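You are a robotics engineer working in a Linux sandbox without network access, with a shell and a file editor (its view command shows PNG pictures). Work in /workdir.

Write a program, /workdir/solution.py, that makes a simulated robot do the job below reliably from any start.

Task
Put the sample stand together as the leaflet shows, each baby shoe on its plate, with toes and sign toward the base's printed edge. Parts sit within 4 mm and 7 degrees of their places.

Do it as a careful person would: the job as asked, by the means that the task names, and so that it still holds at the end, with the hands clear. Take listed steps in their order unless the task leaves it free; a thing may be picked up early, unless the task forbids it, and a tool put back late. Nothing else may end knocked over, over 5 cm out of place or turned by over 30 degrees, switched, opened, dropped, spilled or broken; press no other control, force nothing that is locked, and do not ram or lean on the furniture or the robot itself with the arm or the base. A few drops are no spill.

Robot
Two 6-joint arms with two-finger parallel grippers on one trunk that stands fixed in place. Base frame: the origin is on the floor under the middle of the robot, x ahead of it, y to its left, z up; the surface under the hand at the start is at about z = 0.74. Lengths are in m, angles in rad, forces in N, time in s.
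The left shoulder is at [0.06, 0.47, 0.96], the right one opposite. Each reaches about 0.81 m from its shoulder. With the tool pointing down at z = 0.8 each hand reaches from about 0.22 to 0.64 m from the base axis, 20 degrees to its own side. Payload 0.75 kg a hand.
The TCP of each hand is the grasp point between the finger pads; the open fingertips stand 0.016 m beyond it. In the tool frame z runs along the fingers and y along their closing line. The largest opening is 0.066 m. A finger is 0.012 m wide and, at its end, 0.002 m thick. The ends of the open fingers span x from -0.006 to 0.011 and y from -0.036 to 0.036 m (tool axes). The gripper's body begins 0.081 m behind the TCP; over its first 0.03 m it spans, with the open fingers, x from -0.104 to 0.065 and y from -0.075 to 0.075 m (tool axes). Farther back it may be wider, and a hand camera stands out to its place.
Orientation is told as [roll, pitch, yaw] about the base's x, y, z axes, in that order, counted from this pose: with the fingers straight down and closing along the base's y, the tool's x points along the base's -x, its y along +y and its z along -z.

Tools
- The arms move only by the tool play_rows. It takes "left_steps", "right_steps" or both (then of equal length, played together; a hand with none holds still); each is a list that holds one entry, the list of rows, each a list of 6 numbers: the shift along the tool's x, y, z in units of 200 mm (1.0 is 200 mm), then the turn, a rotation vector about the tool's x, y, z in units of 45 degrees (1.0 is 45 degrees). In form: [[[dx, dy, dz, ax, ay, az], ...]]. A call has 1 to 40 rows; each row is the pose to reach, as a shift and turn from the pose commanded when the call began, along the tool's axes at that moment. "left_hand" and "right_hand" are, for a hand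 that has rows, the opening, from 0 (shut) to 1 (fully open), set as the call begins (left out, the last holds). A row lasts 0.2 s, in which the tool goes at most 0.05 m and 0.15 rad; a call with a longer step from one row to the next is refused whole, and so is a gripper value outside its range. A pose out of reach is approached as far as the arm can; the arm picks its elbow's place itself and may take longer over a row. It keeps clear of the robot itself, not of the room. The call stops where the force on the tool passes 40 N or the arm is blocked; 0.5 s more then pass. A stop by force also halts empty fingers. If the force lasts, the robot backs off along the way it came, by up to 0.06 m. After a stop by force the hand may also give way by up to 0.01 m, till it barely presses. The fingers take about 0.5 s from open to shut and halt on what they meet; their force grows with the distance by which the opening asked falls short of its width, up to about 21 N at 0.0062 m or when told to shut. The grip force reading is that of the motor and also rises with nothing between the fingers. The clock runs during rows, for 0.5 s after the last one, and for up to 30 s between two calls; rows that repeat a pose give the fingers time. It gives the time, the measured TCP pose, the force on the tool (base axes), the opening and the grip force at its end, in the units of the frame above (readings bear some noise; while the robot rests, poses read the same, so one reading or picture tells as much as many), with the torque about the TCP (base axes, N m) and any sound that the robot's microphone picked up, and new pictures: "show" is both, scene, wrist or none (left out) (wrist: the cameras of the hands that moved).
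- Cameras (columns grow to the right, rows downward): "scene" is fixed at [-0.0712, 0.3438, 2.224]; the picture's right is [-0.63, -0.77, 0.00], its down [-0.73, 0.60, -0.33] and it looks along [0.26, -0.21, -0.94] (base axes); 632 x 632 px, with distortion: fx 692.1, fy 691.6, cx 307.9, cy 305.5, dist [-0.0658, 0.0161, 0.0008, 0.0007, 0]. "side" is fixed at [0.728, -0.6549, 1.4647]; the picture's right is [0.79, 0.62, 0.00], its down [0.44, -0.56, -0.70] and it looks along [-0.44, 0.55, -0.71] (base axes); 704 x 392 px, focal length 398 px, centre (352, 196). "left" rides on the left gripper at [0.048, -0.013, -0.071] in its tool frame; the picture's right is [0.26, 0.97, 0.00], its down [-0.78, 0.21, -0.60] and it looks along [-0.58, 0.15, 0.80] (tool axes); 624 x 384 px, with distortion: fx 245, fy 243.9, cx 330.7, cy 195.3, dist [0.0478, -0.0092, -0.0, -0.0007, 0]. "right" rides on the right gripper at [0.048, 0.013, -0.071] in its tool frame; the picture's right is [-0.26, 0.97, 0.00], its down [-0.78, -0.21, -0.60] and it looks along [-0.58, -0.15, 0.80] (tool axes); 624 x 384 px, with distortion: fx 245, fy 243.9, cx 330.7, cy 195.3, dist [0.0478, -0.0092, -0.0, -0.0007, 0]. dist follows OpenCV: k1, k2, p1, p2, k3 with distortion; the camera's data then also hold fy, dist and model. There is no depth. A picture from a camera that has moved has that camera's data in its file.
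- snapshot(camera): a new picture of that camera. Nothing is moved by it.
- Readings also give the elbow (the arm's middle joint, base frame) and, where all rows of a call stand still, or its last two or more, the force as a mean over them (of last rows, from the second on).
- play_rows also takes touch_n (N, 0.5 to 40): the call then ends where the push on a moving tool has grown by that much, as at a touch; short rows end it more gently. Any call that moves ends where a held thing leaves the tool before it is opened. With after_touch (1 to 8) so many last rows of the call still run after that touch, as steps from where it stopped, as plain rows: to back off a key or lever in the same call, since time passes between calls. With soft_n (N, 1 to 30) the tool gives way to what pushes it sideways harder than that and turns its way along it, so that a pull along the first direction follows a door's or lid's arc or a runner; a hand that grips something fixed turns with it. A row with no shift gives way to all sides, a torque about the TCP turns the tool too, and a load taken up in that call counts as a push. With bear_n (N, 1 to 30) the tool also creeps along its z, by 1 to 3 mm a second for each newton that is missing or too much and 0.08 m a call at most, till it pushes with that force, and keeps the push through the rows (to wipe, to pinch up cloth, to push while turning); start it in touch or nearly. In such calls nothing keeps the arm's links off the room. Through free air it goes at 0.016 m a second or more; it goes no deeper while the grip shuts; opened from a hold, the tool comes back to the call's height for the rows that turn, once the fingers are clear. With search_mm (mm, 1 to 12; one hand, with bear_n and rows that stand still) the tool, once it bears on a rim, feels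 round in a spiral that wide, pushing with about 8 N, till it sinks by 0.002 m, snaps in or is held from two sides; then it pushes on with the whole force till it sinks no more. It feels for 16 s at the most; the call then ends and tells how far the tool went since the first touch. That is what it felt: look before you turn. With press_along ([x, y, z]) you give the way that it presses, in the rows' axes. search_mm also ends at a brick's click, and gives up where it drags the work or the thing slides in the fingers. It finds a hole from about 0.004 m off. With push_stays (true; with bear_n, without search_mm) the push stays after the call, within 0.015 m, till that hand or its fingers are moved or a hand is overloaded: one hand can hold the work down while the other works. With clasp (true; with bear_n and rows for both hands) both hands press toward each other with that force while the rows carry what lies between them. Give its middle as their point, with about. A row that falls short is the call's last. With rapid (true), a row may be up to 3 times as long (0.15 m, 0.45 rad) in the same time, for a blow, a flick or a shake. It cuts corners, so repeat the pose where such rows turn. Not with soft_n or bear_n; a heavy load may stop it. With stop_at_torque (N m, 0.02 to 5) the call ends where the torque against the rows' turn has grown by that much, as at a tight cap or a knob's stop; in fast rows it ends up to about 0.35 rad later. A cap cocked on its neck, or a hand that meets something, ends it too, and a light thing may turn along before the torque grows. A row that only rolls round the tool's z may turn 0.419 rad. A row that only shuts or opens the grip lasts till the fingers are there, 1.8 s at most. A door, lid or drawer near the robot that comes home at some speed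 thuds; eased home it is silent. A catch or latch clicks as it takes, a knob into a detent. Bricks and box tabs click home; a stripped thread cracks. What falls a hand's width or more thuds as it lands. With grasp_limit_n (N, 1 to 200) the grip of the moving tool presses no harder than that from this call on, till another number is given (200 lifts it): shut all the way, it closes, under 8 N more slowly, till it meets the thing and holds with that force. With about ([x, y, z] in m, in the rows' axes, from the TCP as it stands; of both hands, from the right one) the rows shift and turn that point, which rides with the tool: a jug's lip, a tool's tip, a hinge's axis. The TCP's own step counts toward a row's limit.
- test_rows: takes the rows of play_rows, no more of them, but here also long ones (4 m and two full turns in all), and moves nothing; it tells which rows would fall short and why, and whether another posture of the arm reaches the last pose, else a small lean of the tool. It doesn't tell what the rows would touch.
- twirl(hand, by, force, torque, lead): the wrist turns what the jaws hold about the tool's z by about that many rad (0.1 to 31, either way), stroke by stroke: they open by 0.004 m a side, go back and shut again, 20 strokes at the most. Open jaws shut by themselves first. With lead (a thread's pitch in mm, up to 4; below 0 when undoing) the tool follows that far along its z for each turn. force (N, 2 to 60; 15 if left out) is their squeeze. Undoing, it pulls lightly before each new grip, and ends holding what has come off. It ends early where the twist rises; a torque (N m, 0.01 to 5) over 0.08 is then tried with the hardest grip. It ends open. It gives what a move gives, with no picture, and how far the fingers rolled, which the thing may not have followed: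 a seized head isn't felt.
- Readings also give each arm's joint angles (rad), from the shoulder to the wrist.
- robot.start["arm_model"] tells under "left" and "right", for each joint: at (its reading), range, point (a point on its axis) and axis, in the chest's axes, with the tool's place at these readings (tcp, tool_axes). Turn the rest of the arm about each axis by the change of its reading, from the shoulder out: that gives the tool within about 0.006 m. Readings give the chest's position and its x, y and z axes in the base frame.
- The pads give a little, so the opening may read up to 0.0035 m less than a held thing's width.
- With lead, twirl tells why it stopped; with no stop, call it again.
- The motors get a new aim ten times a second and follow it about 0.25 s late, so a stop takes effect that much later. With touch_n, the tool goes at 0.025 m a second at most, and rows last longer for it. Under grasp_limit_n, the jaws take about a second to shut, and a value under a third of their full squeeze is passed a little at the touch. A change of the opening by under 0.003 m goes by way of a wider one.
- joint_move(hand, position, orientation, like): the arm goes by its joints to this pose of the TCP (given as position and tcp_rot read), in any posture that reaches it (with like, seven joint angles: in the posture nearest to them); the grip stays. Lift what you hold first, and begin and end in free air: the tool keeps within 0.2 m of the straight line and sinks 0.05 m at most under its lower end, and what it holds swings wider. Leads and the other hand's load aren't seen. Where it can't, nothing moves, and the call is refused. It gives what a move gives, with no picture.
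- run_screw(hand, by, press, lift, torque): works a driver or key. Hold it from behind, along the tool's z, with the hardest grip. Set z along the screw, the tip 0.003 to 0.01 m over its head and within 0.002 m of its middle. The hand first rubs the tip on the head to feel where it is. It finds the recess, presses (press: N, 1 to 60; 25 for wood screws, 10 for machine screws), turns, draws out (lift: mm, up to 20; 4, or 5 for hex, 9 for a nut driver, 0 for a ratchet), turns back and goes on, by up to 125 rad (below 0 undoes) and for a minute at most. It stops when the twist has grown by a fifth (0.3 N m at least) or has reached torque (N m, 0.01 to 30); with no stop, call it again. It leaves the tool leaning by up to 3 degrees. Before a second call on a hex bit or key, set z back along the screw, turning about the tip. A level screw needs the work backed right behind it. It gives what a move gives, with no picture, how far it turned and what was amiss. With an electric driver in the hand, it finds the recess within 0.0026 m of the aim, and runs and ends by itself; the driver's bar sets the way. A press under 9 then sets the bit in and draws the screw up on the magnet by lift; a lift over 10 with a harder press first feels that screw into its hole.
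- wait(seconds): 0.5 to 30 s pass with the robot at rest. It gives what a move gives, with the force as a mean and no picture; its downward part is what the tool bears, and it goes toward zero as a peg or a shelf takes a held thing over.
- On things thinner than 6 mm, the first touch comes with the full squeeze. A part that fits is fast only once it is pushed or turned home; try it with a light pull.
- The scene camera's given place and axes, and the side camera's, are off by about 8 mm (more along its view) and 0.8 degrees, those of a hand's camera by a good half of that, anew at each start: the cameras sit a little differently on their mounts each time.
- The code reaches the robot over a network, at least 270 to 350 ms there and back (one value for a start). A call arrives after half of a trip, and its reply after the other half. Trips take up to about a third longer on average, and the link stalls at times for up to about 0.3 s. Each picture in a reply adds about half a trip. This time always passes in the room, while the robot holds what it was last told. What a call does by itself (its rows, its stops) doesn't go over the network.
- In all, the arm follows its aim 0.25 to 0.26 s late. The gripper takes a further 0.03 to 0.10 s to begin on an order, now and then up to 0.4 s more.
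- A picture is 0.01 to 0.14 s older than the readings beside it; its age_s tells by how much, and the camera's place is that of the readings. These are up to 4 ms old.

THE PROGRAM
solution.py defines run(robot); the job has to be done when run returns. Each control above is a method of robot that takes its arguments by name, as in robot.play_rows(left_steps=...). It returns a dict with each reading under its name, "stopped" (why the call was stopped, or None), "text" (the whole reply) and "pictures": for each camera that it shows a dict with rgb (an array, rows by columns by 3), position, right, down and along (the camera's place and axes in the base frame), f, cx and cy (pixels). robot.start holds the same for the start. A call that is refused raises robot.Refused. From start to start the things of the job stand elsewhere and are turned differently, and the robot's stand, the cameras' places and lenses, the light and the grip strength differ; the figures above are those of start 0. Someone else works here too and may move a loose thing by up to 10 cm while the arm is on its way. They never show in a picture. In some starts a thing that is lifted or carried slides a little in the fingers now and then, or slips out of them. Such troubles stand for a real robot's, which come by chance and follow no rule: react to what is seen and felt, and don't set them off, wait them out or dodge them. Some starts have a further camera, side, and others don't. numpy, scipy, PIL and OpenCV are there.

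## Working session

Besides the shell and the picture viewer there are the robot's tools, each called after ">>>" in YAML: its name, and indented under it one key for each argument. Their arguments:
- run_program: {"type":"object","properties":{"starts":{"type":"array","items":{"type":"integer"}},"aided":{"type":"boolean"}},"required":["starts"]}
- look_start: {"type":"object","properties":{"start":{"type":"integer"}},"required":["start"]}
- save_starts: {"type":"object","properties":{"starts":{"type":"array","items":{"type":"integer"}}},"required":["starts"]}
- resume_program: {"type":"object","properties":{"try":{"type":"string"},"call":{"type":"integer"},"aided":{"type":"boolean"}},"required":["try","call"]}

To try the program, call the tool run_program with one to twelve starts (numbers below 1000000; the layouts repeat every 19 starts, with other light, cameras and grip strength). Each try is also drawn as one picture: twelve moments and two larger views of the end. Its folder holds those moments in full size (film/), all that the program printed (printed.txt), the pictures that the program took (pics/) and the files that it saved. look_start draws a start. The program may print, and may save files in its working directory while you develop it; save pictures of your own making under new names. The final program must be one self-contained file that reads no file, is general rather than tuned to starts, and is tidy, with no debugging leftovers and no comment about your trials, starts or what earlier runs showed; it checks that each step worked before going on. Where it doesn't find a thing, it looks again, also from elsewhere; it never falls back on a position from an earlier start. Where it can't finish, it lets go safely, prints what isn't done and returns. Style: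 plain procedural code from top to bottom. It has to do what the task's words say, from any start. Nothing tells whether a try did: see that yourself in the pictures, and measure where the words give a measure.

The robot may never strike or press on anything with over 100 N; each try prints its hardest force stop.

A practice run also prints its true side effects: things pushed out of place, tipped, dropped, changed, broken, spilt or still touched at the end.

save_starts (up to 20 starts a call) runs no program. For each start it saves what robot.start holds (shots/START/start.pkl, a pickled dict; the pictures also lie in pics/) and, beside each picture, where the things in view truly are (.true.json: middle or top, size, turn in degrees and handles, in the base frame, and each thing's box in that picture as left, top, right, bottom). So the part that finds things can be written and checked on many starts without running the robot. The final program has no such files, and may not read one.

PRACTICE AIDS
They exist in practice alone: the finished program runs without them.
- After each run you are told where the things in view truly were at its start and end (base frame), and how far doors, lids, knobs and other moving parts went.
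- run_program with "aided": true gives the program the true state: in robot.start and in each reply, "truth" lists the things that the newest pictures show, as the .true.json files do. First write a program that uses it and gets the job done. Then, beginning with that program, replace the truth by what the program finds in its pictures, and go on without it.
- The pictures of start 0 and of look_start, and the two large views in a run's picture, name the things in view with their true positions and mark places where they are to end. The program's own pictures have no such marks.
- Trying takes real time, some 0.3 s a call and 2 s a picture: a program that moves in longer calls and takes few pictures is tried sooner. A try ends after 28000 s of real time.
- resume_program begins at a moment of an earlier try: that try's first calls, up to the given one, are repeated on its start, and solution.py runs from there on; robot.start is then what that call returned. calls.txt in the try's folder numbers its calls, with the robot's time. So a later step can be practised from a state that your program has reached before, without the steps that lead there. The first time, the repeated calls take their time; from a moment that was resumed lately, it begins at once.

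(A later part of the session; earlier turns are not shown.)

```bash
cd /workdir; cat src/a_geometry.py src/b_shapes.py src/c_filter.py
```

```text
"""Put the sample stand together: posts, sign post, plates, baby shoes and sign.

One Kalman filter holds the errors of the arms and the cameras and the pose of every
thing. Things are found by their colour and measured by fitting their outlines to the
pictures. Each part is picked, passed on if one hand can't do it all, lined up under the
hand's camera, set in gently and checked.
"""
import cv2
import numpy as np
from scipy.interpolate import CubicSpline
from scipy.optimize import linear_sum_assignment
from scipy.sparse.csgraph import dijkstra
from scipy.spatial import ConvexHull
from scipy.spatial.transform import Rotation

TABLE = 0.74
SIDES = ("left", "right")
X, Y, Z = np.eye(3)
RANDOM = np.random.default_rng(1)


class Bag:
    """A record of named values."""

    def __init__(self, **values):
        vars(self).update(values)


# ---------------------------------------------------------------- poses


def pose(rotation=np.eye(3), position=(0, 0, 0)):
    rotation, position = np.asarray(rotation), np.asarray(position)
    out = np.zeros(np.broadcast_shapes(rotation.shape[:-2], position.shape[:-1]) + (4, 4))
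    out[..., :3, :3], out[..., :3, 3], out[..., 3, 3] = rotation, position, 1
    return out


def shift(x=0.0, y=0.0, z=0.0):
    return pose(position=np.stack(np.broadcast_arrays(x, y, z), -1))


def turn(axis, angle):
    """The pose that turns about a unit axis; angle may be an array."""
    angle = np.asarray(angle, float)[..., None, None]
    k = skew(axis)
    return pose(np.eye(3) + np.sin(angle) * k + (1 - np.cos(angle)) * (k @ k))


def skew(v):
    return np.array([[0, -v[2], v[1]], [v[2], 0, -v[0]], [-v[1], v[0], 0]])


def unit(v):
    return v / (np.linalg.norm(v, axis=-1, keepdims=True) + 1e-12)


def inverse(a):
    back = np.swapaxes(a[..., :3, :3], -1, -2)
    return pose(back, -(back @ a[..., :3, 3:])[..., 0])


def apply(a, points):
    return points @ np.swapaxes(a[..., :3, :3], -1, -2) + a[..., None, :3, 3]


def from_twist(twist):
    """A twist is a rotation vector followed by a shift."""
    return pose(Rotation.from_rotvec(twist[:3]).as_matrix(), twist[3:6])


def to_twist(a):
    return np.r_[Rotation.from_matrix(a[:3, :3]).as_rotvec(), a[:3, 3]]


def adjoint(a):
    out = np.zeros((6, 6))
    out[:3, :3] = out[3:, 3:] = a[:3, :3]
    out[3:, :3] = skew(a[:3, 3]) @ a[:3, :3]
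    return out


def apart(a, b):
    """Distance and angle between two poses."""
    twist = to_twist(inverse(a) @ b)
    return np.linalg.norm(twist[3:]), np.linalg.norm(twist[:3])


def straight(a, b, step, angle_step=0.1):
    """Poses on the straight way from a (left out) to b."""
    twist = to_twist(inverse(a) @ b)
    distance, angle = apart(a, b)
    count = max(1, int(np.ceil(max(distance / step, angle / angle_step))))
    return np.array([a @ from_twist(twist * k / count) for k in range(1, count + 1)])


# ---------------------------------------------------------------- arm kinematics

SHOULDER = {"left": np.array([0.06, 0.47, 0.96]), "right": np.array([0.06, -0.47, 0.96])}
UPPER_ARM, FOREARM, HAND = np.array([0.05955, 0, 0.3]), 0.3, 0.1998
JOINT_AXES = (Z, Y, Y, Z, Y, Z)
JOINT_LOW = np.array([-2.2, -1.4, 0.33, -2.0, 0.13, -2.95])
JOINT_HIGH = np.array([2.2, 1.225, 2.85, 2.0, 2.12, 2.95])
TOOL_DOWN = turn(Y, np.pi)


def links(side, q):
    """The frames of the six joints and of the TCP."""
    frame, frames = pose(position=SHOULDER[side]), []
    for j, before in enumerate((0 * Z, 0 * Z, UPPER_ARM, FOREARM * Z, 0 * Z, 0 * Z)):
        frame = frame @ pose(position=before) @ turn(JOINT_AXES[j], q[..., j])
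        frames.append(frame)
    return frames + [frame @ shift(z=HAND)]


def forward(side, q):
    return links(side, q)[-1]


def solve(side, tcp):
    """Joint angles for TCP poses; the elbow is straight where a pose is too far."""
    wrist = tcp[..., :3, 3] - tcp[..., :3, 2] * HAND - SHOULDER[side]
    out, upper = np.hypot(wrist[..., 0], wrist[..., 1]), np.linalg.norm(UPPER_ARM)
    offset = np.arctan2(UPPER_ARM[0], UPPER_ARM[2])
    cosine = (out**2 + wrist[..., 2] ** 2 - upper**2 - FOREARM**2) / (2 * upper * FOREARM)
    bend = np.arccos(np.clip(cosine, -1, 1))
    waist, elbow = np.arctan2(wrist[..., 1], wrist[..., 0]), bend + offset
    shoulder = np.arctan2(out, wrist[..., 2]) - offset
    shoulder -= np.arctan2(FOREARM * np.sin(bend), upper + FOREARM * np.cos(bend))
    m = turn(Y, -shoulder - elbow) @ turn(Z, -waist) @ tcp
    roll, pitch = np.arctan2(m[..., 1, 2], m[..., 0, 2]), np.arccos(np.clip(m[..., 2, 2], -1, 1))
    return np.stack([waist, shoulder, elbow, roll, pitch, np.arctan2(m[..., 2, 1], -m[..., 2, 0])], -1)


def joint_room(q):
    return np.minimum(q - JOINT_LOW, JOINT_HIGH - q).min(-1)


def joint_twists(side, q):
    """Columns: the twist of the hand, in the base frame, for each joint."""
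    return np.array([adjoint(f)[:, :3] @ axis for f, axis in zip(links(side, q), JOINT_AXES)]).T


# ---------------------------------------------------------------- colours
# Ranges of log(red / green), log(blue / green) and log(green), all against white. A line
# between two colours is known by the one that comes first here.

COLOURS = {"yellow": ((0.04, 0.15), (-0.9, -0.33), (-1.4, 0.2)),
           "pink": ((0.15, 0.38), (0.04, 0.18), (-1.2, 0.1)),
           "blue": ((-0.25, -0.11), (0.07, 0.22), (-1.1, 0.2)),
           "sign": ((0.05, 0.2), (0.24, 0.6), (-1.1, -0.1)),
           "rose": ((0.5, 0.8), (0.2, 0.36), (-1.4, -0.6)),
           "lilac": ((0.04, 0.1), (0.3, 0.41), (-1.1, -0.25)),
           "sole": ((-0.02, 0.04), (0.04, 0.1), (-0.6, 0.5)),
           "blush": ((0.03, 0.11), (0.02, 0.09), (-0.8, 0.3)),
           "grey": ((-0.07, -0.03), (0.05, 0.11), (-1.2, -0.35)),
           "white": ((-0.02, 0.025), (-0.03, 0.022), (-0.25, 0.5)),
           "paper": ((-0.02, 0.025), (-0.03, 0.022), (-0.3, 0.5)),
           "card": ((-0.02, 0.03), (-0.03, 0.03), (-0.5, 0.5)),
           "wood": ((0.15, 0.3), (-0.4, -0.17), (-1.2, -0.1)),
           "plate": ((0.03, 0.11), (0.12, 0.28), (-1.6, -0.55)),
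           "black": ((-0.04, 0.035), (-0.03, 0.09), (-2.6, -1.15)),
           "slate": ((-0.08, -0.02), (0.05, 0.13), (-1.4, -0.87)),
           "dark": ((-1, 1), (-1, 1), (-9, -0.85))}
HUES, RANGES, COLOUR_FADE = list(COLOURS), np.array(list(COLOURS.values()), np.float32), (0.035, 0.05, 0.35)

# ---------------------------------------------------------------- shapes
# A thing's frame has its origin under its middle, z up, toes along +y and print facing -y.


def box(x, y, z, bevel=0.0):
    """Corner points of a box; x and y are widths or ranges, z is a range."""
    x, y = [(-s / 2, s / 2) if np.isscalar(s) else s for s in (x, y)]
    points = []
    for inset in ((bevel, 0), (0, bevel)):
        points += [(a, b, c) for a in (x[0] + inset[0], x[1] - inset[0])
                   for b in (y[0] + inset[1], y[1] - inset[1]) for c in z]
    return np.unique(points, axis=0)


def slab(outline, levels):
    """Points of a prism from rows of (y, half width)."""
    return np.array([(s * w, y, z) for y, w in outline for s in (-1, 1) for z in levels])


def spaced(a, b, step):
    count = max(1, int(round(np.linalg.norm(b - a) / step)))
    return [a + (b - a) * (k + 0.5) / count for k in range(count)]


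def make_shape(colour, solids, creased=(), front=None, step=0.003, slack=0.0002):
    """A union of convex solids, with sample points on its edges.

    Each row of edges holds a point, the edge's direction, the normals of the faces to its left
    and right, and whether it shows between them; sides holds the colours of those faces.
    creased lists the solids whose sharp edges show. front is the normal of the one face that
    has the colour, if the others are plain card. slack is how far the model may be off.
    """
    planes, edges = [], []
    for index, points in enumerate(solids):
        hull = ConvexHull(points)
        planes.append(np.unique(hull.equations.round(7), axis=0))
        for i, j in [(i, j) for i, near in enumerate(hull.neighbors) for j in near if i < j]:
            left, right = hull.equations[i, :3], hull.equations[j, :3]
            a, b = points[np.intersect1d(hull.simplices[i], hull.simplices[j])]
            if left @ right < 0.99999 and np.linalg.norm(b - a) > 0.0012:
                sharp = index in creased and left @ right < 0.3
                edges += [np.r_[p, unit(np.cross(left, right)), left, right, sharp] for p in spaced(a, b, step)]
    edges = np.array(edges)
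    for faces in planes:
        for first, second in ((6, 9), (9, 6)):
            beside = edges[:, :3] + 0.0004 * edges[:, first:first + 3] - 0.0002 * edges[:, second:second + 3]
            edges = edges[(beside @ faces[:, :3].T + faces[:, 3]).max(1) > 0]
    sides = np.full((len(edges), 2), HUES.index(colour))
    if front is not None:
        sides[edges[:, 6:12].reshape(-1, 2, 3) @ front < 0.9] = HUES.index("card")
    boxes = np.array([(p.min(0), p.max(0)) for p in solids])
    return Bag(colour=colour, planes=planes, edges=edges, sides=sides, mesh=None, slack=slack,
               boxes=boxes, low=boxes[:, 0].min(0), high=boxes[:, 1].max(0), corners=np.vstack(solids))


def paint(shape, patches):
    """Give a shape a finer skin to be seen by: grids of points, closed in each row, with a colour for each cell."""
    edges, sides, lengths, triangles, hues = [], [], [], [], []
    for grid, cells in patches:
        a, b, c, d = grid[:-1], np.roll(grid, -1, 1)[:-1], np.roll(grid, -1, 1)[1:], grid[1:]
        faces = np.dstack([unit(np.cross(c - a, d - b)), cells])
        for start, end, left, right in ((a[1:], b[1:], faces[1:], faces[:-1]), (d, a, faces, np.roll(faces, 1, 1))):
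            for share in (0.25, 0.75):
                rows = [start + (end - start) * share, unit(end - start), left[..., :3], right[..., :3], left[..., 3] != right[..., 3]]
                edges.append(np.dstack(rows).reshape(-1, 13))
                sides.append(np.c_[left[..., 3].ravel(), right[..., 3].ravel()])
                lengths.append(np.linalg.norm(end - start, axis=-1).ravel() / 2)
        triangles += [np.stack(corners, 2).reshape(-1, 3, 3) for corners in ((a, b, c), (a, c, d))]
        hues += [cells.ravel()] * 2
    keep = np.diff(np.floor(np.cumsum(np.concatenate(lengths)) / 0.003), prepend=0) > 0
    shape.edges, shape.sides = np.vstack(edges)[keep], np.vstack(sides)[keep].astype(int)
    shape.mesh = np.vstack(triangles), np.concatenate(hues)
    return shape


BASE_TOP, HOLE, HOLE_FLOOR = 0.024, 0.0168, 0.005
HOLES = {"short post": (-0.1, -0.025), "medium post": (0, -0.025), "long post": (0.1, -0.025), "sign post": (0, 0.082)}
POST, POST_LENGTH = 0.016, {"short post": 0.055, "medium post": 0.085, "long post": 0.115}
SOCKET_DEPTH, PLATE_TOP = 0.014, 0.019
SLOT_FLOOR, SIGN_POST_TOP = 0.17, 0.182
SLOT_WALL = np.array([(x, y, z) for x in (-0.02, 0.02) for y, z in (
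    (0.003, SLOT_FLOOR), (0.008, SLOT_FLOOR), (0.008, SIGN_POST_TOP), (0.0042, SIGN_POST_TOP), (0.003, 0.1808))])
SOLE = [(-0.07, 0.007), (-0.0675, 0.0143), (-0.063, 0.02), (-0.054, 0.0242), (-0.04, 0.0253), (-0.015, 0.025),
        (0.0, 0.0268), (0.015, 0.0297), (0.03, 0.0312), (0.043, 0.0295), (0.055, 0.0258), (0.063, 0.0194),
        (0.068, 0.01), (0.07, 0.002)]


def add_rims(shape, rims, holes):
    """Add edges of a shape's top against the dark: rims, given by their ends and step, and square holes."""
    top = shape.high[2]
    for spin in turn(Z, np.arange(4) * np.pi / 2):
        side = apply(spin, np.array([(0.006, -HOLE / 2, top), (-0.006, -HOLE / 2, top)]))
        rims = rims + [(*(side + (x, y, 0)), 0.002) for x, y in holes]
    edges = [np.r_[p, unit(b - a), Z, Z, 1] for a, b, step in rims for p in spaced(a, b, step)]
    shape.edges = np.vstack([shape.edges, edges])
    shape.sides = np.vstack([shape.sides, np.tile([HUES.index(shape.colour), HUES.index("dark")], (len(edges), 1))])
    return shape


def base_shape():
    """The base is seen by the rims of its bright top and of its holes alone."""
    shape, rims = make_shape("white", [box(0.3, 0.21, (0, BASE_TOP), 0.012)]), []
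    shape.edges, shape.sides = shape.edges[:0], shape.sides[:0]
    for k, (w, d) in enumerate([(0.128, 0.105), (0.083, 0.15)] * 2):
        rims.append((*apply(turn(Z, k * np.pi / 2), np.array([(-w, -d, BASE_TOP), (w, -d, BASE_TOP)])), 0.006))
    return add_rims(shape, rims, HOLES.values())


def plate_shape():
    deck = (SOCKET_DEPTH, PLATE_TOP)
    solids = [slab(SOLE[:6], deck), slab(SOLE[5:7], deck), slab(SOLE[6:], deck),
              slab(SOLE[:4], (deck[0], 0.025)), box(0.028, 0.028, (0, deck[0]))]
    return make_shape("plate", solids, creased=(0, 1, 2), slack=0.0003)


# One half of a shoe, in tenths of a mm. Each row is a ring from the heel to the toe, going up from the
# sole and down inside: first the rings' x, then their y, then their z.
SHOE_RINGS = np.array([
    (0, 118, 200, 219, 219, 255, 282, 253, 141, 0), (0, 131, 218, 237, 230, 269, 294, 262, 153, 0),
    (0, 132, 219, 237, 232, 267, 290, 258, 151, 0), (0, 122, 206, 224, 218, 251, 272, 243, 142, 0),
    (0, 120, 204, 214, 224, 256, 271, 233, 131, 0), (0, 121, 199, 222, 226, 249, 253, 193, 100, 0),
    (0, 119, 194, 216, 219, 227, 210, 145, 72, 0), (0, 113, 187, 215, 209, 186, 160, 115, 62, 0),
    (0, 110, 186, 214, 208, 177, 153, 113, 62, 0), (0, 95, 162, 181, 175, 149, 138, 106, 59, 0),
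    (0, 75, 134, 152, 152, 133, 119, 100, 53, 0), (0, 103, 170, 196, 200, 194, 168, 130, 65, 0),
    (0, 98, 175, 212, 220, 242, 236, 203, 107, 0),
    (-663, -636, -544, -366, -125, 96, 296, 486, 619, 657), (-673, -650, -549, -365, -124, 95, 296, 494, 634, 672),
    (-673, -649, -546, -360, -123, 95, 296, 492, 633, 674), (-657, -635, -533, -348, -121, 95, 295, 486, 622, 660),
    (-656, -628, -525, -334, -123, 94, 282, 466, 593, 627), (-656, -628, -528, -358, -129, 71, 230, 370, 457, 482),
    (-650, -623, -528, -369, -157, -18, 93, 167, 216, 236), (-638, -609, -521, -377, -229, -139, -84, -63, -50, -45),
    (-641, -612, -522, -375, -228, -126, -108, -87, -73, -66), (-612, -590, -515, -376, -241, -142, -148, -122, -103, -98),
    (-575, -555, -494, -376, -236, -157, -124, -99, -85, -78), (-617, -594, -517, -376, -181, -50, 17, 68, 101, 112),
    (-631, -603, -533, -376, -139, 80, 260, 402, 506, 536),
    (28, 18, 9, 10, 11, 12, 15, 32, 58, 66), (51, 44, 36, 28, 33, 38, 32, 43, 71, 80),
    (144, 140, 131, 124, 115, 107, 100, 109, 132, 143), (184, 180, 166, 159, 140, 123, 110, 122, 148, 160),
    (326, 316, 291, 212, 177, 200, 208, 221, 231, 234), (390, 382, 354, 290, 286, 322, 340, 334, 337, 335),
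    (470, 461, 423, 375, 400, 453, 466, 461, 462, 461), (537, 540, 491, 451, 496, 561, 585, 611, 627, 630),
    (574, 564, 524, 482, 522, 580, 612, 644, 662, 665), (601, 590, 550, 514, 558, 586, 621, 643, 664, 668),
    (574, 564, 526, 483, 529, 562, 591, 614, 632, 636), (493, 480, 437, 392, 420, 469, 499, 526, 544, 542),
    (162, 163, 159, 152, 163, 173, 168, 176, 197, 193)]).reshape(3, 13, 10).transpose(1, 2, 0) / 10000
# The back and front edges of the strap (x, y, z), and the side of the loop at the heel (y, z).
STRAP = np.array([
    (-243, -260, -220, -104, 2, 104, 223, 271, 259), (-258, -253, -220, -109, 1, 111, 222, 266, 277),
    (-48, -43, -32, -22, -25, -22, -29, -43, -42), (98, 94, 95, 108, 113, 112, 95, 101, 109),
    (273, 419, 547, 630, 657, 625, 545, 415, 270), (251, 372, 490, 573, 596, 568, 489, 367, 248)]).reshape(3, 2, 9).transpose(1, 2, 0) / 10000
LOOP = np.array([(-663, -636, -662, -727, -764, -756, -692), (430, 520, 641, 661, 616, 556, 504)]).T / 10000
TRIMS = {"yellow": ("grey", "grey"), "pink": ("rose", "blush"), "blue": ("lilac", "lilac")}


def shoe_shape(colour):
    """The upper with its sole, heel patch, collar and dark inside; the strap; the loop at the heel."""
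    upper, sole, heel, collar, dark = [HUES.index(name) for name in (colour, "sole", *TRIMS[colour], "dark")]
    rings = np.hstack([SHOE_RINGS, SHOE_RINGS[:, -2::-1] * (-1, 1, 1)])
    body = CubicSpline(np.arange(19), rings, axis=1, bc_type="periodic")(np.arange(54) / 3)
    body = np.vstack([body[:1] * (0, 1, 1), body, body[-1:] * (0, 1, 1)])
    column = np.minimum(np.arange(54), np.arange(54)[::-1])
    cells = [dark] + [sole] * 3 + [np.where(column < 9, heel, upper)] + [upper] * 3 + [np.where(column < 15, collar, upper)] * 5 + [dark]
    strap = CubicSpline(np.arange(9), STRAP, axis=1)(np.linspace(0, 8, 21))
    strap = np.stack([*strap, *((strap[::-1] - 0.03 * Z) * (0.9, 1, 0.9) + 0.03 * Z)], 1)
    loop = np.array([[(x, y, z) for y, z in LOOP] for x in (-0.0042, -0.0042, 0.0042, 0.0042)])
    loop[[0, 3], :, 1:] = LOOP.mean(0)
    points = rings[[0, 2, 4, 5, 6, 8, 9]].reshape(-1, 3)
    solids = [points[(low < points[:, 1]) & (points[:, 1] < high)] for low, high in ((-1, -0.01), (-0.025, 0.014), (0.005, 1))]
    shape = make_shape(colour, solids + [STRAP.reshape(-1, 3), loop.reshape(-1, 3)], step=0.1, slack=0.0004)
    return paint(shape, [(body, np.array([np.broadcast_to(row, 54) for row in cells])), (strap, np.full((20, 4), upper)),
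                         (loop, np.full((3, len(LOOP)), upper))])


SHAPES = {name: make_shape("wood", [box(POST, POST, (0, length), 0.0006)], step=0.002)
          for name, length in POST_LENGTH.items()}
SHAPES["base"] = base_shape()
SHAPES["plate"] = plate_shape()
SHAPES["sign post"] = make_shape("black", [
    box(POST, POST, (0, 0.162), 0.0006), box(0.04, 0.016, (0.162, SLOT_FLOOR)),
    SLOT_WALL, SLOT_WALL * (1, -1, 1)], creased=(2, 3), step=0.002)
SHAPES["sign"] = make_shape("sign", [box(0.15, 0.005, (0, 0.07))], creased=(0,), front=-Y, step=0.002)
SHAPES["rack"] = add_rims(make_shape("slate", [box(0.21, 0.06, (0, 0.02))], step=0.005, slack=0.0005),
                          [], [(x, 0) for x in (-0.075, -0.025, 0.025, 0.075)])
SHAPES["block"] = make_shape("wood", [box(0.08, 0.05, (0, 0.018))], slack=0.0005)
for shoe_colour in ("yellow", "pink", "blue"):
    SHAPES[shoe_colour + " shoe"] = shoe_shape(shoe_colour)

SHEET = shift(y=-0.0965) @ turn(X, np.radians(63))
SHAPES["leaflet"] = make_shape("paper", [apply(SHEET, box(0.42, (0, 0.297), (-0.002, 0)))], step=0.008, slack=0.001)

# The finger on the +y side of the shut hand: its solids, and straight edges with their outward sides.
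FINGER = make_shape("black", [
    np.array([(8.5, 0, 15.8), (-1.4, 0, 15.4), (8.5, 2.2, 15.8), (-1.4, 2.2, 15.4), (18.6, 24.4, -35),
              (18.6, 6, -38), (-29, 7.7, -60), (-29, 25, -60), (18, 7, -62), (18, 25, -62)]) / 1000,
    np.array([(20 + 4.5 * np.sin(a), y, -50 + 11 * np.cos(a)) for a in np.linspace(0, 2 * np.pi, 13)[1:]
              for y in (6.2, 25.2)]) / 1000,
    box((-0.033, 0.0205), (0.007, 0.026), (-0.095, -0.059))])
FINGER_EDGES = [((0.0092, 0.0037, 0.0116), (0.0170, 0.0210, -0.0277), Y),
                ((-0.0036, 0.0006, 0.0094), (-0.0277, 0.0073, -0.0564), -X),
                ((0.0062, 0.0, 0.01565), (0.0008, -0.0001, 0.01542), Z)]


# ---------------------------------------------------------------- what is known, and how well
# Every thing and camera is a node with a pose in its parent (None is the room). An arm is a
# node too: its joints read off by a steady amount plus a drift that changes with posture.

WORLD = Bag()
JOINT_ERROR = np.array([0.015, 0.006, 0.006, 0.03, 0.03, 0.03])
JOINT_DRIFT = np.array([0.0012, 0.0015, 0.002, 0.004, 0.004, 0.005])


def spread(turns, shifts):
    return np.r_[np.broadcast_to(turns, 3), np.broadcast_to(shifts, 3)]


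def add_state(sigmas):
    start = len(WORLD.cov)
    WORLD.cov = np.pad(WORLD.cov, (0, len(sigmas)))
    WORLD.cov[start:, start:] = np.diag(np.square(sigmas))
    return slice(start, len(WORLD.cov))


def add_node(name, parent, local, sigmas):
    node = Bag(name=name, side=None, parent=parent, local=local, at=add_state(sigmas))
    WORLD.nodes.append(node)
    return node


def add_arm(side, q):
    arm = Bag(name=side + " hand", side=side, parent=None, q=q, error=np.zeros(12),
              at=add_state(np.r_[JOINT_ERROR, JOINT_DRIFT]))
    WORLD.nodes.append(arm)
    return arm


def joint_error(arm):
    return arm.error[:6] + arm.error[6:]


def true_joints(arm):
    return arm.q + joint_error(arm)


def where(node):
    if node is None:
        return np.eye(4)
    if node.side:
        return forward(node.side, true_joints(node))
    return where(node.parent) @ node.local


def relative(node, other):
    return inverse(where(other)) @ where(node)


def chain(node):
    return [node] + chain(node.parent) if node else []


def rides_on(node, other):
    return any(n is other for n in chain(node))


def sensitivity(node, other):
    """How the state moves a node against another, as a twist in the node's own axes."""
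    h = np.zeros((6, len(WORLD.cov)))
    for sign, start in ((1, node), (-1, other)):
        for n in chain(start):
            h[:, n.at] += sign * (np.tile(joint_twists(n.side, true_joints(n)), 2) if n.side else adjoint(where(n)))
    return adjoint(inverse(where(node))) @ h


def doubt(node, other):
    h = sensitivity(node, other)
    return h @ WORLD.cov @ h.T


def correct(step):
    for node in WORLD.nodes:
        if node.side:
            node.error = node.error + step[node.at]
        else:
            node.local = node.local @ from_twist(step[node.at])


def measure(h, miss, sigmas):
    """Kalman update: h times the state's error was found to be miss."""
    total = h @ WORLD.cov @ h.T + np.diag(np.square(sigmas))
    gain = np.linalg.solve(total, h @ WORLD.cov).T
    correct(gain @ miss)
    WORLD.cov = WORLD.cov - gain @ total @ gain.T


def believe(node, other, local, sigmas):
    """Take in that a node stands at a pose in another, within sigmas along its own axes."""
    measure(sensitivity(node, other), to_twist(inverse(relative(node, other)) @ local), sigmas)


def loosen(node, sigmas, about=np.eye(4)):
    """The node may have moved in its parent, by so much along the axes of a pose in it."""
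    a = adjoint(about)
    WORLD.cov[node.at, node.at] += a @ np.diag(np.square(sigmas)) @ a.T


def relocate(node, parent, local, sigmas):
    """Forget where a node was."""
    node.parent, node.local = parent, local
    WORLD.cov[node.at, :], WORLD.cov[:, node.at] = 0, 0
    loosen(node, sigmas)


def attach(node, parent):
    """Give a node another parent and leave it where it is."""
    change = np.eye(len(WORLD.cov))
    change[node.at] = sensitivity(node, parent)
    node.local, node.parent = relative(node, parent), parent
    WORLD.cov = change @ WORLD.cov @ change.T


def set_joints(arm, q):
    kept = np.exp(-np.linalg.norm(q - arm.q) / 1.2 - 0.01 * bool(np.any(q != arm.q)))
    drift = slice(arm.at.start + 6, arm.at.stop)
    arm.q, arm.error[6:] = q, arm.error[6:] * kept
    WORLD.cov[drift, :] *= kept
    WORLD.cov[:, drift] *= kept
    WORLD.cov[drift, drift] += np.diag(JOINT_DRIFT**2 * (1 - kept**2))
```

```bash
cd /workdir; cat src/d_vision.py
```

```text
# ---------------------------------------------------------------- pictures

COARSE, GAMMA = 4, 2.2
PEDESTAL = np.array([[(-0.4, -0.64, TABLE), (0.21, 0.64, 0.86)]])


def add_camera(name, picture, arm):
    axes, _, back = np.linalg.svd(np.c_[picture["right"], picture["down"], picture["along"]])
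    place = pose(axes @ back, picture["position"])
    if arm:
        camera = add_node(name, arm, inverse(where(arm)) @ place, spread(0.009, (0.005, 0.005, 0.008)))
    else:
        camera = add_node(name, None, place, spread(0.012, (0.007, 0.007, 0.015)))
    camera.focal = np.array([picture["f"], picture.get("fy", picture["f"])])
    camera.centre = np.array([picture["cx"], picture["cy"]])
    camera.bend = np.array(picture.get("dist", np.zeros(5)), float)
    camera.size = np.array(picture["rgb"].shape[1::-1])
    camera.white = np.percentile(picture["rgb"].reshape(-1, 3), 80, axis=0)
    grid = np.stack(np.meshgrid(*[np.arange(0, n, COARSE) + (COARSE - 1) / 2 for n in camera.size]), -1)
    flat = cv2.undistortPoints(((grid - camera.centre) / camera.focal).reshape(-1, 1, 2), np.eye(3), camera.bend)
    camera.rays, camera.grid = unit(np.c_[flat[:, 0], np.ones(len(flat))]), grid.shape[:2]
    WORLD.cameras[name] = camera
    return camera


def project(camera, points):
    depth = np.maximum(points[..., 2], 1e-4)
    x, y = points[..., 0] / depth, points[..., 1] / depth
    k1, k2, p1, p2, k3 = camera.bend
    r2 = np.minimum(x * x + y * y, 3.0)
    gain = 1 + r2 * (k1 + r2 * (k2 + r2 * k3))
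    bent = [x * gain + 2 * p1 * x * y + p2 * (r2 + 2 * x * x), y * gain + p1 * (r2 + 2 * y * y) + 2 * p2 * x * y]
    return np.clip(np.stack(bent, -1), -9, 9) * camera.focal + camera.centre


def in_frame(camera, points, border=3):
    pixels = project(camera, points)
    return (points[..., 2] > 0.02) & (pixels > border).all(-1) & (pixels < camera.size - 1 - border).all(-1)


def sample(image, pixels):
    pixels = pixels.astype(np.float32)
    return cv2.remap(image, pixels[..., 0], pixels[..., 1], cv2.INTER_LINEAR, borderMode=cv2.BORDER_REPLICATE)


def enter_solid(planes, eye, rays, grow=0.0):
    """How far along each ray a convex solid begins; infinite where it is missed."""
    closing = rays @ planes[:, :3].T
    reach = (grow - planes[:, :3] @ eye - planes[:, 3]) / np.where(np.abs(closing) < 1e-12, 1e-12, closing)
    enter, leave = np.where(closing < 0, reach, -9).max(-1), np.where(closing >= 0, reach, 9).min(-1)
    return np.where((enter < leave) & (leave > 0), enter, np.inf)


def enter_boxes(boxes, eye, rays, grow=0.0):
    ends = (boxes + [[-grow], [grow]] - eye)[:, :, None] / np.where(np.abs(rays) < 1e-12, 1e-12, rays)
    enter, leave = ends.min(1).max(-1), ends.max(1).min(-1)
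    return np.where((enter < leave) & (leave > 0), enter, np.inf).min(0)


def enter_things(blockers, eye, rays):
    """How far along each ray the first of these shapes begins; they are given with their frames."""
    depth = np.full(len(rays), np.inf)
    for shape, frame in blockers:
        start, ways = apply(inverse(frame), eye[None])[0], rays @ frame[:3, :3]
        near = np.flatnonzero(enter_boxes(shape.boxes, start, ways, 0.002) < 9)
        for planes in shape.planes if len(near) else ():
            depth[near] = np.minimum(depth[near], enter_solid(planes, start, ways[near], 0.0008 + shape.slack))
    return depth


def enter_fingers(camera_in_hand, width, rays, grow):
    frames = [shift(y=-width / 2) @ np.diag([1, side, 1, 1]) @ camera_in_hand for side in (1, -1)]
    return np.min([enter_solid(planes, frame[:3, 3], rays @ frame[:3, :3].T, grow)
                   for frame in frames for planes in FINGER.planes], 0)


def enter_balls(centres, radii, eye, rays):
    along = rays @ (centres - eye).T
    inside = radii**2 - np.sum((centres - eye) ** 2, 1) + along**2
    return np.where((along > 0) & (inside > 0), along - np.sqrt(np.abs(inside)), np.inf).min(-1)


def arm_balls(side, q):
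    """Centres and radii of balls that cover an arm behind its fingers."""
    frames = links(side, q)
    shoulder, elbow, wrist, tcp = [frames[j][..., :3, 3] for j in (1, 2, 3, 6)]
    centres = [shoulder + (elbow - shoulder) * t for t in np.linspace(0, 1, 6)]
    centres += [elbow + (wrist - elbow) * t for t in np.linspace(0.15, 1, 7)]
    centres += [tcp + frames[6][..., :3, :3] @ p for p in np.array(
        [(0, 0, -0.15), (0, 0.04, -0.105), (0, -0.04, -0.105), (-0.07, 0, -0.115), (0.045, 0, -0.09)])]
    return np.stack(centres, -2), np.array([0.065] * 6 + [0.05] * 7 + [0.045, 0.04, 0.04, 0.045, 0.03])


def make_view(camera, picture):
    """A picture with what is needed to use it later: where the robot shows in it, and how far away."""
    eye = where(camera)
    rays = camera.rays @ eye[:3, :3].T
    depth = np.full(len(rays), 9.0) if camera.parent else np.minimum(enter_boxes(PEDESTAL, eye[:3, 3], rays, 0.005), 9)
    for arm in WORLD.arms.values():
        own = camera.parent is arm
        depth = np.minimum(depth, enter_fingers(relative(camera, arm), arm.width, camera.rays, 0.0007 if own else 0.004))
        if not own:
            depth = np.minimum(depth, enter_balls(*arm_balls(arm.side, true_joints(arm)), eye[:3, 3], rays))
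    depth = depth.reshape(camera.grid).astype(np.float32)
    hidden = cv2.dilate((depth < 9).astype(np.float32), np.ones((2, 2)), anchor=(0, 0))
    return Bag(camera=camera, rgb=picture["rgb"], q=camera.parent.q if camera.parent else None, eye=eye,
               hidden=cv2.resize(hidden, None, fx=COARSE, fy=COARSE), depth=cv2.erode(depth, np.ones((5, 5))))


def covered(view, pixels, distance):
    """From 0 to 1: whether the robot hides what lies at these pixels, so far from the camera."""
    return sample(view.hidden, pixels) * (sample(view.depth, (pixels - (COARSE - 1) / 2) / COARSE) < distance)


def view_pose(view):
    arm = view.camera.parent
    if arm is None or np.all(view.q == arm.q):
        return where(view.camera)
    return forward(arm.side, view.q + arm.error[:6]) @ view.camera.local


def smooth(view):
    """The picture in linear light, where a blurred edge is steepest at its true place."""
    if getattr(WORLD, "smoothed", (None,))[0] is not view:
        WORLD.smoothed = view, cv2.GaussianBlur(view.rgb.astype(np.float32) ** GAMMA, (0, 0), 0.7)
    return WORLD.smoothed[1]


def likeness(rgb, camera, colour):
    """From 0 to 1: how well these pixels fit a colour, given by name or by its index for each."""
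    ranges = RANGES[HUES.index(colour) if isinstance(colour, str) else colour]
    level = np.log((rgb + 8) / (camera.white.astype(np.float32) + 8))
    out = 1
    for k, value in enumerate((level[..., 0] - level[..., 1], level[..., 2] - level[..., 1], level[..., 1])):
        out = out * np.clip(1 - np.maximum(ranges[..., k, 0] - value, value - ranges[..., k, 1]) / COLOUR_FADE[k], 0, 1)
    return out


# ---------------------------------------------------------------- fitting outlines

FINE = 0.5
# A glossy face that is seen at less than this angle mirrors the room, and so doesn't show.
MIRRORS = {"black": 0.11, "wood": 0.07}


def pixel_lines(camera, placed, points, directions, outward):
    """Edge points in a picture: pixel, outward normal, and how a twist moves them along it."""
    pixels = project(camera, apply(placed, points))
    slope = np.stack([project(camera, apply(placed, points + axis * 1e-5)) - pixels for axis in (X, Y, Z)], -1) / 1e-5
    along = (slope @ directions[..., None])[..., 0]
    normals = unit(np.c_[along[:, 1], -along[:, 0]])
    normals *= np.where(np.sum((slope @ outward[..., None])[..., 0] * normals, 1) < 0, -1, 1)[:, None]
    pull = (normals[:, None] @ slope)[:, 0]
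    return Bag(points=points, pixels=pixels, normals=normals, pull=np.c_[np.cross(points, pull), pull],
               scale=np.linalg.norm(pull, axis=1), distance=np.linalg.norm(apply(placed, points), axis=1))


def first_hit(shape, eye, rays):
    """How far along each ray a shape begins, and its colour there; -1 where it is missed."""
    if shape.mesh is None:
        depth = np.min([enter_solid(planes, eye, rays) for planes in shape.planes], 0)
        return depth, np.where(depth < 9, HUES.index(shape.colour), -1)
    corners = shape.mesh[0] - eye
    walls = np.cross(np.roll(corners, -1, 1), corners)
    volume = np.sum(walls[:, 0] * corners[:, 2], 1)
    a, b, c = [rays.astype(np.float32) @ walls[volume > 0, k].T.astype(np.float32) for k in range(3)]
    depth = np.where((a > 0) & (b > 0) & (c > 0), volume[volume > 0] / (np.abs(a + b + c) + 1e-15), np.inf)
    return depth.min(1), np.where(depth.min(1) < 9, shape.mesh[1][volume > 0][depth.argmin(1)], -1)


def outline(view, shape, placed, blockers):
    """The edges of a shape that should show, at a pose in the camera; None if hardly any do."""
    edges, eye = shape.edges, inverse(placed)[:3, 3]
    facing = np.array([np.sum(edges[:, k:k + 3] * unit(eye - edges[:, :3]), 1) for k in (6, 9)])
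    left, right = facing > MIRRORS.get(shape.colour, 0)
    index = np.flatnonzero((left != right) | (left & (edges[:, 12] > 0)))
    index = index[in_frame(view.camera, apply(placed, edges[index, :3]))]
    if len(index) < 6:
        return None
    points, directions, sides, left, right = edges[index, :3], edges[index, 3:6], shape.sides[index], left[index], right[index]
    by_left, rays = left & ~(right & (sides[:, 1] < sides[:, 0])), points - eye
    outward = unit(np.cross(rays, directions)) * np.where(by_left, 1, -1)[:, None]
    hues, beyond = np.where(by_left[:, None], sides, sides[:, ::-1]).T
    depth, behind = first_hit(shape, eye, rays + outward * 0.0004 * (left != right)[:, None])
    outer = (hues != np.where(left == right, beyond, behind)) | ((left != right) & (facing[:, index].min(0) > 0))
    keep = (depth > 0.995) & (outer | (edges[index, 12] > 0)) & (np.abs(np.sum(unit(rays) * directions, 1)) < 0.96)
    keep &= covered(view, project(view.camera, apply(placed, points))[None], np.linalg.norm(rays, axis=1))[0] < 0.01
    keep[keep] = enter_things(blockers, 0 * Z, apply(placed, points[keep])) > 1
    if keep.sum() < 6:
        return None
    lines = pixel_lines(view.camera, placed, points[keep], directions[keep], outward[keep])
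    lines.outer, lines.hues, lines.polar, lines.slack = outer[keep], hues[keep], -(shape.colour == "white"), shape.slack
    gaps = np.linalg.norm(lines.pixels[:, None] - lines.pixels, axis=2)
    # A post is told by its ends, which are only a small part of its outline.
    ends = (shape.high[2] > 3 * shape.high[0] + 0.02) & (np.abs(directions[keep, 2]) < 0.5) & (shape.mesh is None)
    lines.weight = np.where(ends, 2.5, 1) / np.exp(-(gaps / 3) ** 2).sum(1)
    return lines


def edge_profiles(view, lines, reach):
    """Along each line's normal: the strength of the edge, and how much it looks like the thing's."""
    steps = np.arange(-reach - 4, reach + 4.01, FINE)
    pixels = lines.pixels[:, None] + lines.normals[:, None] * steps[:, None]
    beside = lines.normals[:, None, ::-1] * (1.2, -1.2)
    light = sum(sample(smooth(view), pixels + k * beside) for k in (-1, 0, 1)) / 3
    rgb = light ** (1 / GAMMA)
    change = (rgb[:, 10:-6] - rgb[:, 6:-10]) / (rgb[:, 8:-8].mean(2, keepdims=True) * 0.5 + 0.25 * view.camera.white.mean())
    slope = np.linalg.norm(light[:, 10:-6] - light[:, 6:-10], axis=2)
    if lines.polar:
        strength = np.maximum(lines.polar * change.mean(2), 0)
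    else:
        strength = np.sqrt((change**2).mean(2) + 3 * change.var(2))
    hidden = cv2.dilate(covered(view, pixels, lines.distance[:, None]), np.ones((1, 5)))[:, 8:-8] > 0.3
    hidden |= ((pixels < 1) | (pixels > view.camera.size - 2)).any(2)[:, 8:-8]
    strength[hidden] = 0
    like = likeness(rgb, view.camera, lines.hues[:, None])
    contrast = np.clip(like[:, 3:-13] - 0.7 * like[:, 13:-3], 0, 1)
    peak = strength / (cv2.dilate(strength, np.ones((1, 7))) + 1e-6)
    worth = np.where(lines.outer[:, None], 0.3 + 0.7 * contrast, 0.3)
    return (strength, slope), np.where(hidden, 0.12, worth * peak**2 * strength**2 / (strength**2 + 0.06**2))


def search_twist(lines, score, mean, cov):
    """The twist, near mean, that lays the most lines on edges: random trials that close in."""
    middle, rows = score.shape[1] // 2, np.arange(len(score))
    prior, root, centre = np.linalg.inv(cov), np.linalg.cholesky(cov) * 1.3, mean
    for _ in range(9):
        trials = centre + RANDOM.standard_normal((500, 6)) @ root.T
        trials[0] = centre
        moved = trials @ lines.pull.T
        blur = max(0.6, 0.3 * np.sqrt(moved.var(0).mean())) / FINE
        soft = cv2.GaussianBlur(cv2.dilate(score, np.ones((1, 2 * int(blur * 0.7) + 1))), (int(blur * 2.5) * 2 + 1, 1), blur * 0.7)
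        index = np.clip(np.rint(moved / FINE).astype(int) + middle, 0, score.shape[1] - 1)
        total = soft[rows, index] @ lines.weight - 0.15 * np.sum((trials - mean) @ prior * (trials - mean), 1)
        best = trials[np.argsort(-total)[:30]]
        centre = best[:10].mean(0)
        root = np.linalg.cholesky(np.cov(best.T) + 0.1 * root @ root.T)
    return centre


def nearest_edges(edges, score, expected, gate):
    """For each line: the offset of the best edge near the expected one, and its score."""
    strength, slope = edges
    steps = (np.arange(score.shape[1]) - score.shape[1] // 2) * FINE
    peaks = (strength >= cv2.dilate(strength, np.ones((1, 5)))) & (strength > 0.025)
    peaks[:, :2] = peaks[:, -2:] = False
    worth = np.where(peaks, score, 0) * np.exp(-0.5 * ((steps - expected[:, None]) / gate[:, None]) ** 2)
    rows, best = np.arange(len(score))[:, None], worth.argmax(1)[:, None]
    around = np.clip(best + np.arange(-4, 5), 0, len(steps) - 1)
    mass = np.maximum(slope[rows, around] - 0.6 * slope[rows, around[:, 2:7]].max(1, keepdims=True), 1e-9)
    mass *= np.array([0.3, 1, 1, 1, 1, 1, 1, 1, 0.3])
    offset = np.sum(mass * steps[around], 1) / mass.sum(1)
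    return offset, worth[rows, best][:, 0] * (strength[rows, around[:, 2:7]].min(1) > 0)


def fit_lines(view, lines_at, cov):
    """Fit edges to a picture. lines_at(twist) gives them; cov is the doubt about that twist."""
    twist, prior = np.zeros(6), np.linalg.inv(cov)
    for stage in range(4):
        lines = lines_at(twist)
        if lines is None:
            return None
        wide = np.sqrt(np.sum(lines.pull @ cov * lines.pull, 1)).mean()
        reach = int(np.clip(3 * wide / (1, 5, 20, 40)[stage], 4, 60))
        edges, score = edge_profiles(view, lines, reach)
        step = np.zeros(6)
        if stage == 0 and wide > 0.7:
            twist = search_twist(lines, score, twist, cov)
            continue
        noise = np.hypot(0.3, lines.slack * lines.scale)
        # A last unknown takes up edges that all look a little too far out or in.
        pull = np.c_[lines.pull, noise * lines.outer]
        for gate in (3.0, 2.5, 2.0) if stage == 1 else (2.0, 2.0):
            offset, worth = nearest_edges(edges, score, lines.pull @ step[:6], gate * noise + 0.3)
            miss = (offset - pull[:, :len(step)] @ step) / noise
            weight = lines.weight * np.minimum(worth * 2.5, 1) / (1 + (miss / 2) ** 2) / noise**2 * 0.4
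            total = pull.T @ (pull * weight[:, None]) + np.diag(np.r_[np.zeros(6), 1.5])
            total[:6, :6] += prior
            step = np.linalg.solve(total, pull.T @ (weight * offset) - np.r_[prior @ twist, 0])
        twist = to_twist(from_twist(twist) @ from_twist(step))
    full = np.where(lines.outer, 1, 0.3) * lines.weight
    return Bag(twist=twist, cov=np.linalg.inv(total)[:6, :6], size=full.sum(), lines=lines, worth=worth,
               support=worth @ lines.weight / full.sum(), surprise=twist @ prior @ twist)


def blockers_of(*left_out):
    return [(t.shape, where(t)) for t in WORLD.things.values() if t.known and t not in left_out]


def take_in(h, cov, fit):
    """Kalman update from a fit that began with the doubt cov."""
    gain = np.linalg.solve(cov, h @ WORLD.cov).T
    correct(gain @ fit.twist)
    WORLD.cov = WORLD.cov - gain @ (cov - fit.cov) @ gain.T
    WORLD.cov = (WORLD.cov + WORLD.cov.T) / 2


def track(view, thing):
    """Measure a thing in a view. True if it is there, False if not, None if the view can't tell."""
    camera = view.camera
    h, placed = sensitivity(thing, camera), relative(thing, camera)
    cov = h @ WORLD.cov @ h.T + np.diag(spread(0.002, thing.shape.slack) ** 2)
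    blockers = [(shape, inverse(where(camera)) @ frame) for shape, frame in blockers_of(thing)]
    fit = thing.fit = fit_lines(view, lambda twist: outline(view, thing.shape, placed @ from_twist(twist), blockers), cov)
    if fit is None or fit.size < 8:
        return None
    if fit.support < NEEDED_SUPPORT[thing.shape.colour] or fit.surprise > 45:
        return False if fit.size > 16 else None
    take_in(h, cov, fit)
    return True


NEEDED_SUPPORT = dict(white=0.25, paper=0.15, wood=0.4, plate=0.3, black=0.35, slate=0.3, sign=0.3, yellow=0.33, pink=0.33, blue=0.33)


def finger_lines(camera, width, twist):
    points, directions, outward = [], [], []
    for (a, b, out), count in zip(FINGER_EDGES, (14, 16, 4)):
        for side in ((1, 1, 1), (1, -1, 1)):
            points += list((np.linspace(a, b, count) + width / 2 * Y) * side)
            directions += [unit(np.subtract(b, a)) * side] * count
            outward += [out * side] * count
    placed = inverse(camera.local) @ from_twist(twist)
    keep = in_frame(camera, apply(placed, np.array(points)))
    lines = pixel_lines(camera, placed, *[np.array(a)[keep] for a in (points, directions, outward)])
    lines.outer, lines.hues, lines.weight = keep[keep], np.full(keep.sum(), HUES.index("dark")), np.ones(keep.sum())
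    lines.polar, lines.slack = 1, 0.00005
    return lines


def track_fingers(arm, picture):
    """Measure the empty fingers: that tells how the camera sits on the hand."""
    camera = arm.camera
    view = Bag(camera=camera, rgb=picture["rgb"], hidden=np.zeros((2, 2), np.float32), depth=np.zeros((2, 2), np.float32))
    h = sensitivity(arm, camera)
    cov = h @ WORLD.cov @ h.T + np.diag(spread(0.002, 0.0002) ** 2)
    fit = fit_lines(view, lambda twist: finger_lines(camera, arm.width, twist), cov)
    if fit.support > 0.35:
        take_in(h, cov, fit)
    return fit.support > 0.35


def guess_white(views):
    """Till the base is found, take the brightest parts of each camera's pictures as its white."""
    for camera in {view.camera for view in views}:
        pixels = np.vstack([view.rgb[::3, ::3].reshape(-1, 3) for view in views if view.camera is camera]).astype(float)
        camera.white = np.median(pixels[pixels.sum(1) >= np.percentile(pixels.sum(1), 90)], 0)


def balance_white(view, base):
    """Take the base's top as the camera's white."""
    grid = np.array([(x, y, BASE_TOP) for x in np.linspace(-0.135, 0.135, 14) for y in np.linspace(-0.05, 0.09, 8)])
    points = apply(inverse(view_pose(view)) @ where(base), grid)
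    pixels = project(view.camera, points[in_frame(view.camera, points)])[None]
    if pixels.shape[1] > 40:
        rgb = sample(view.rgb, pixels)[0][sample(view.hidden, pixels)[0] < 0.01]
        if len(rgb) > 40:
            view.camera.whites = getattr(view.camera, "whites", []) + [np.median(rgb, 0)]
            view.camera.white = np.median(view.camera.whites, 0)
```

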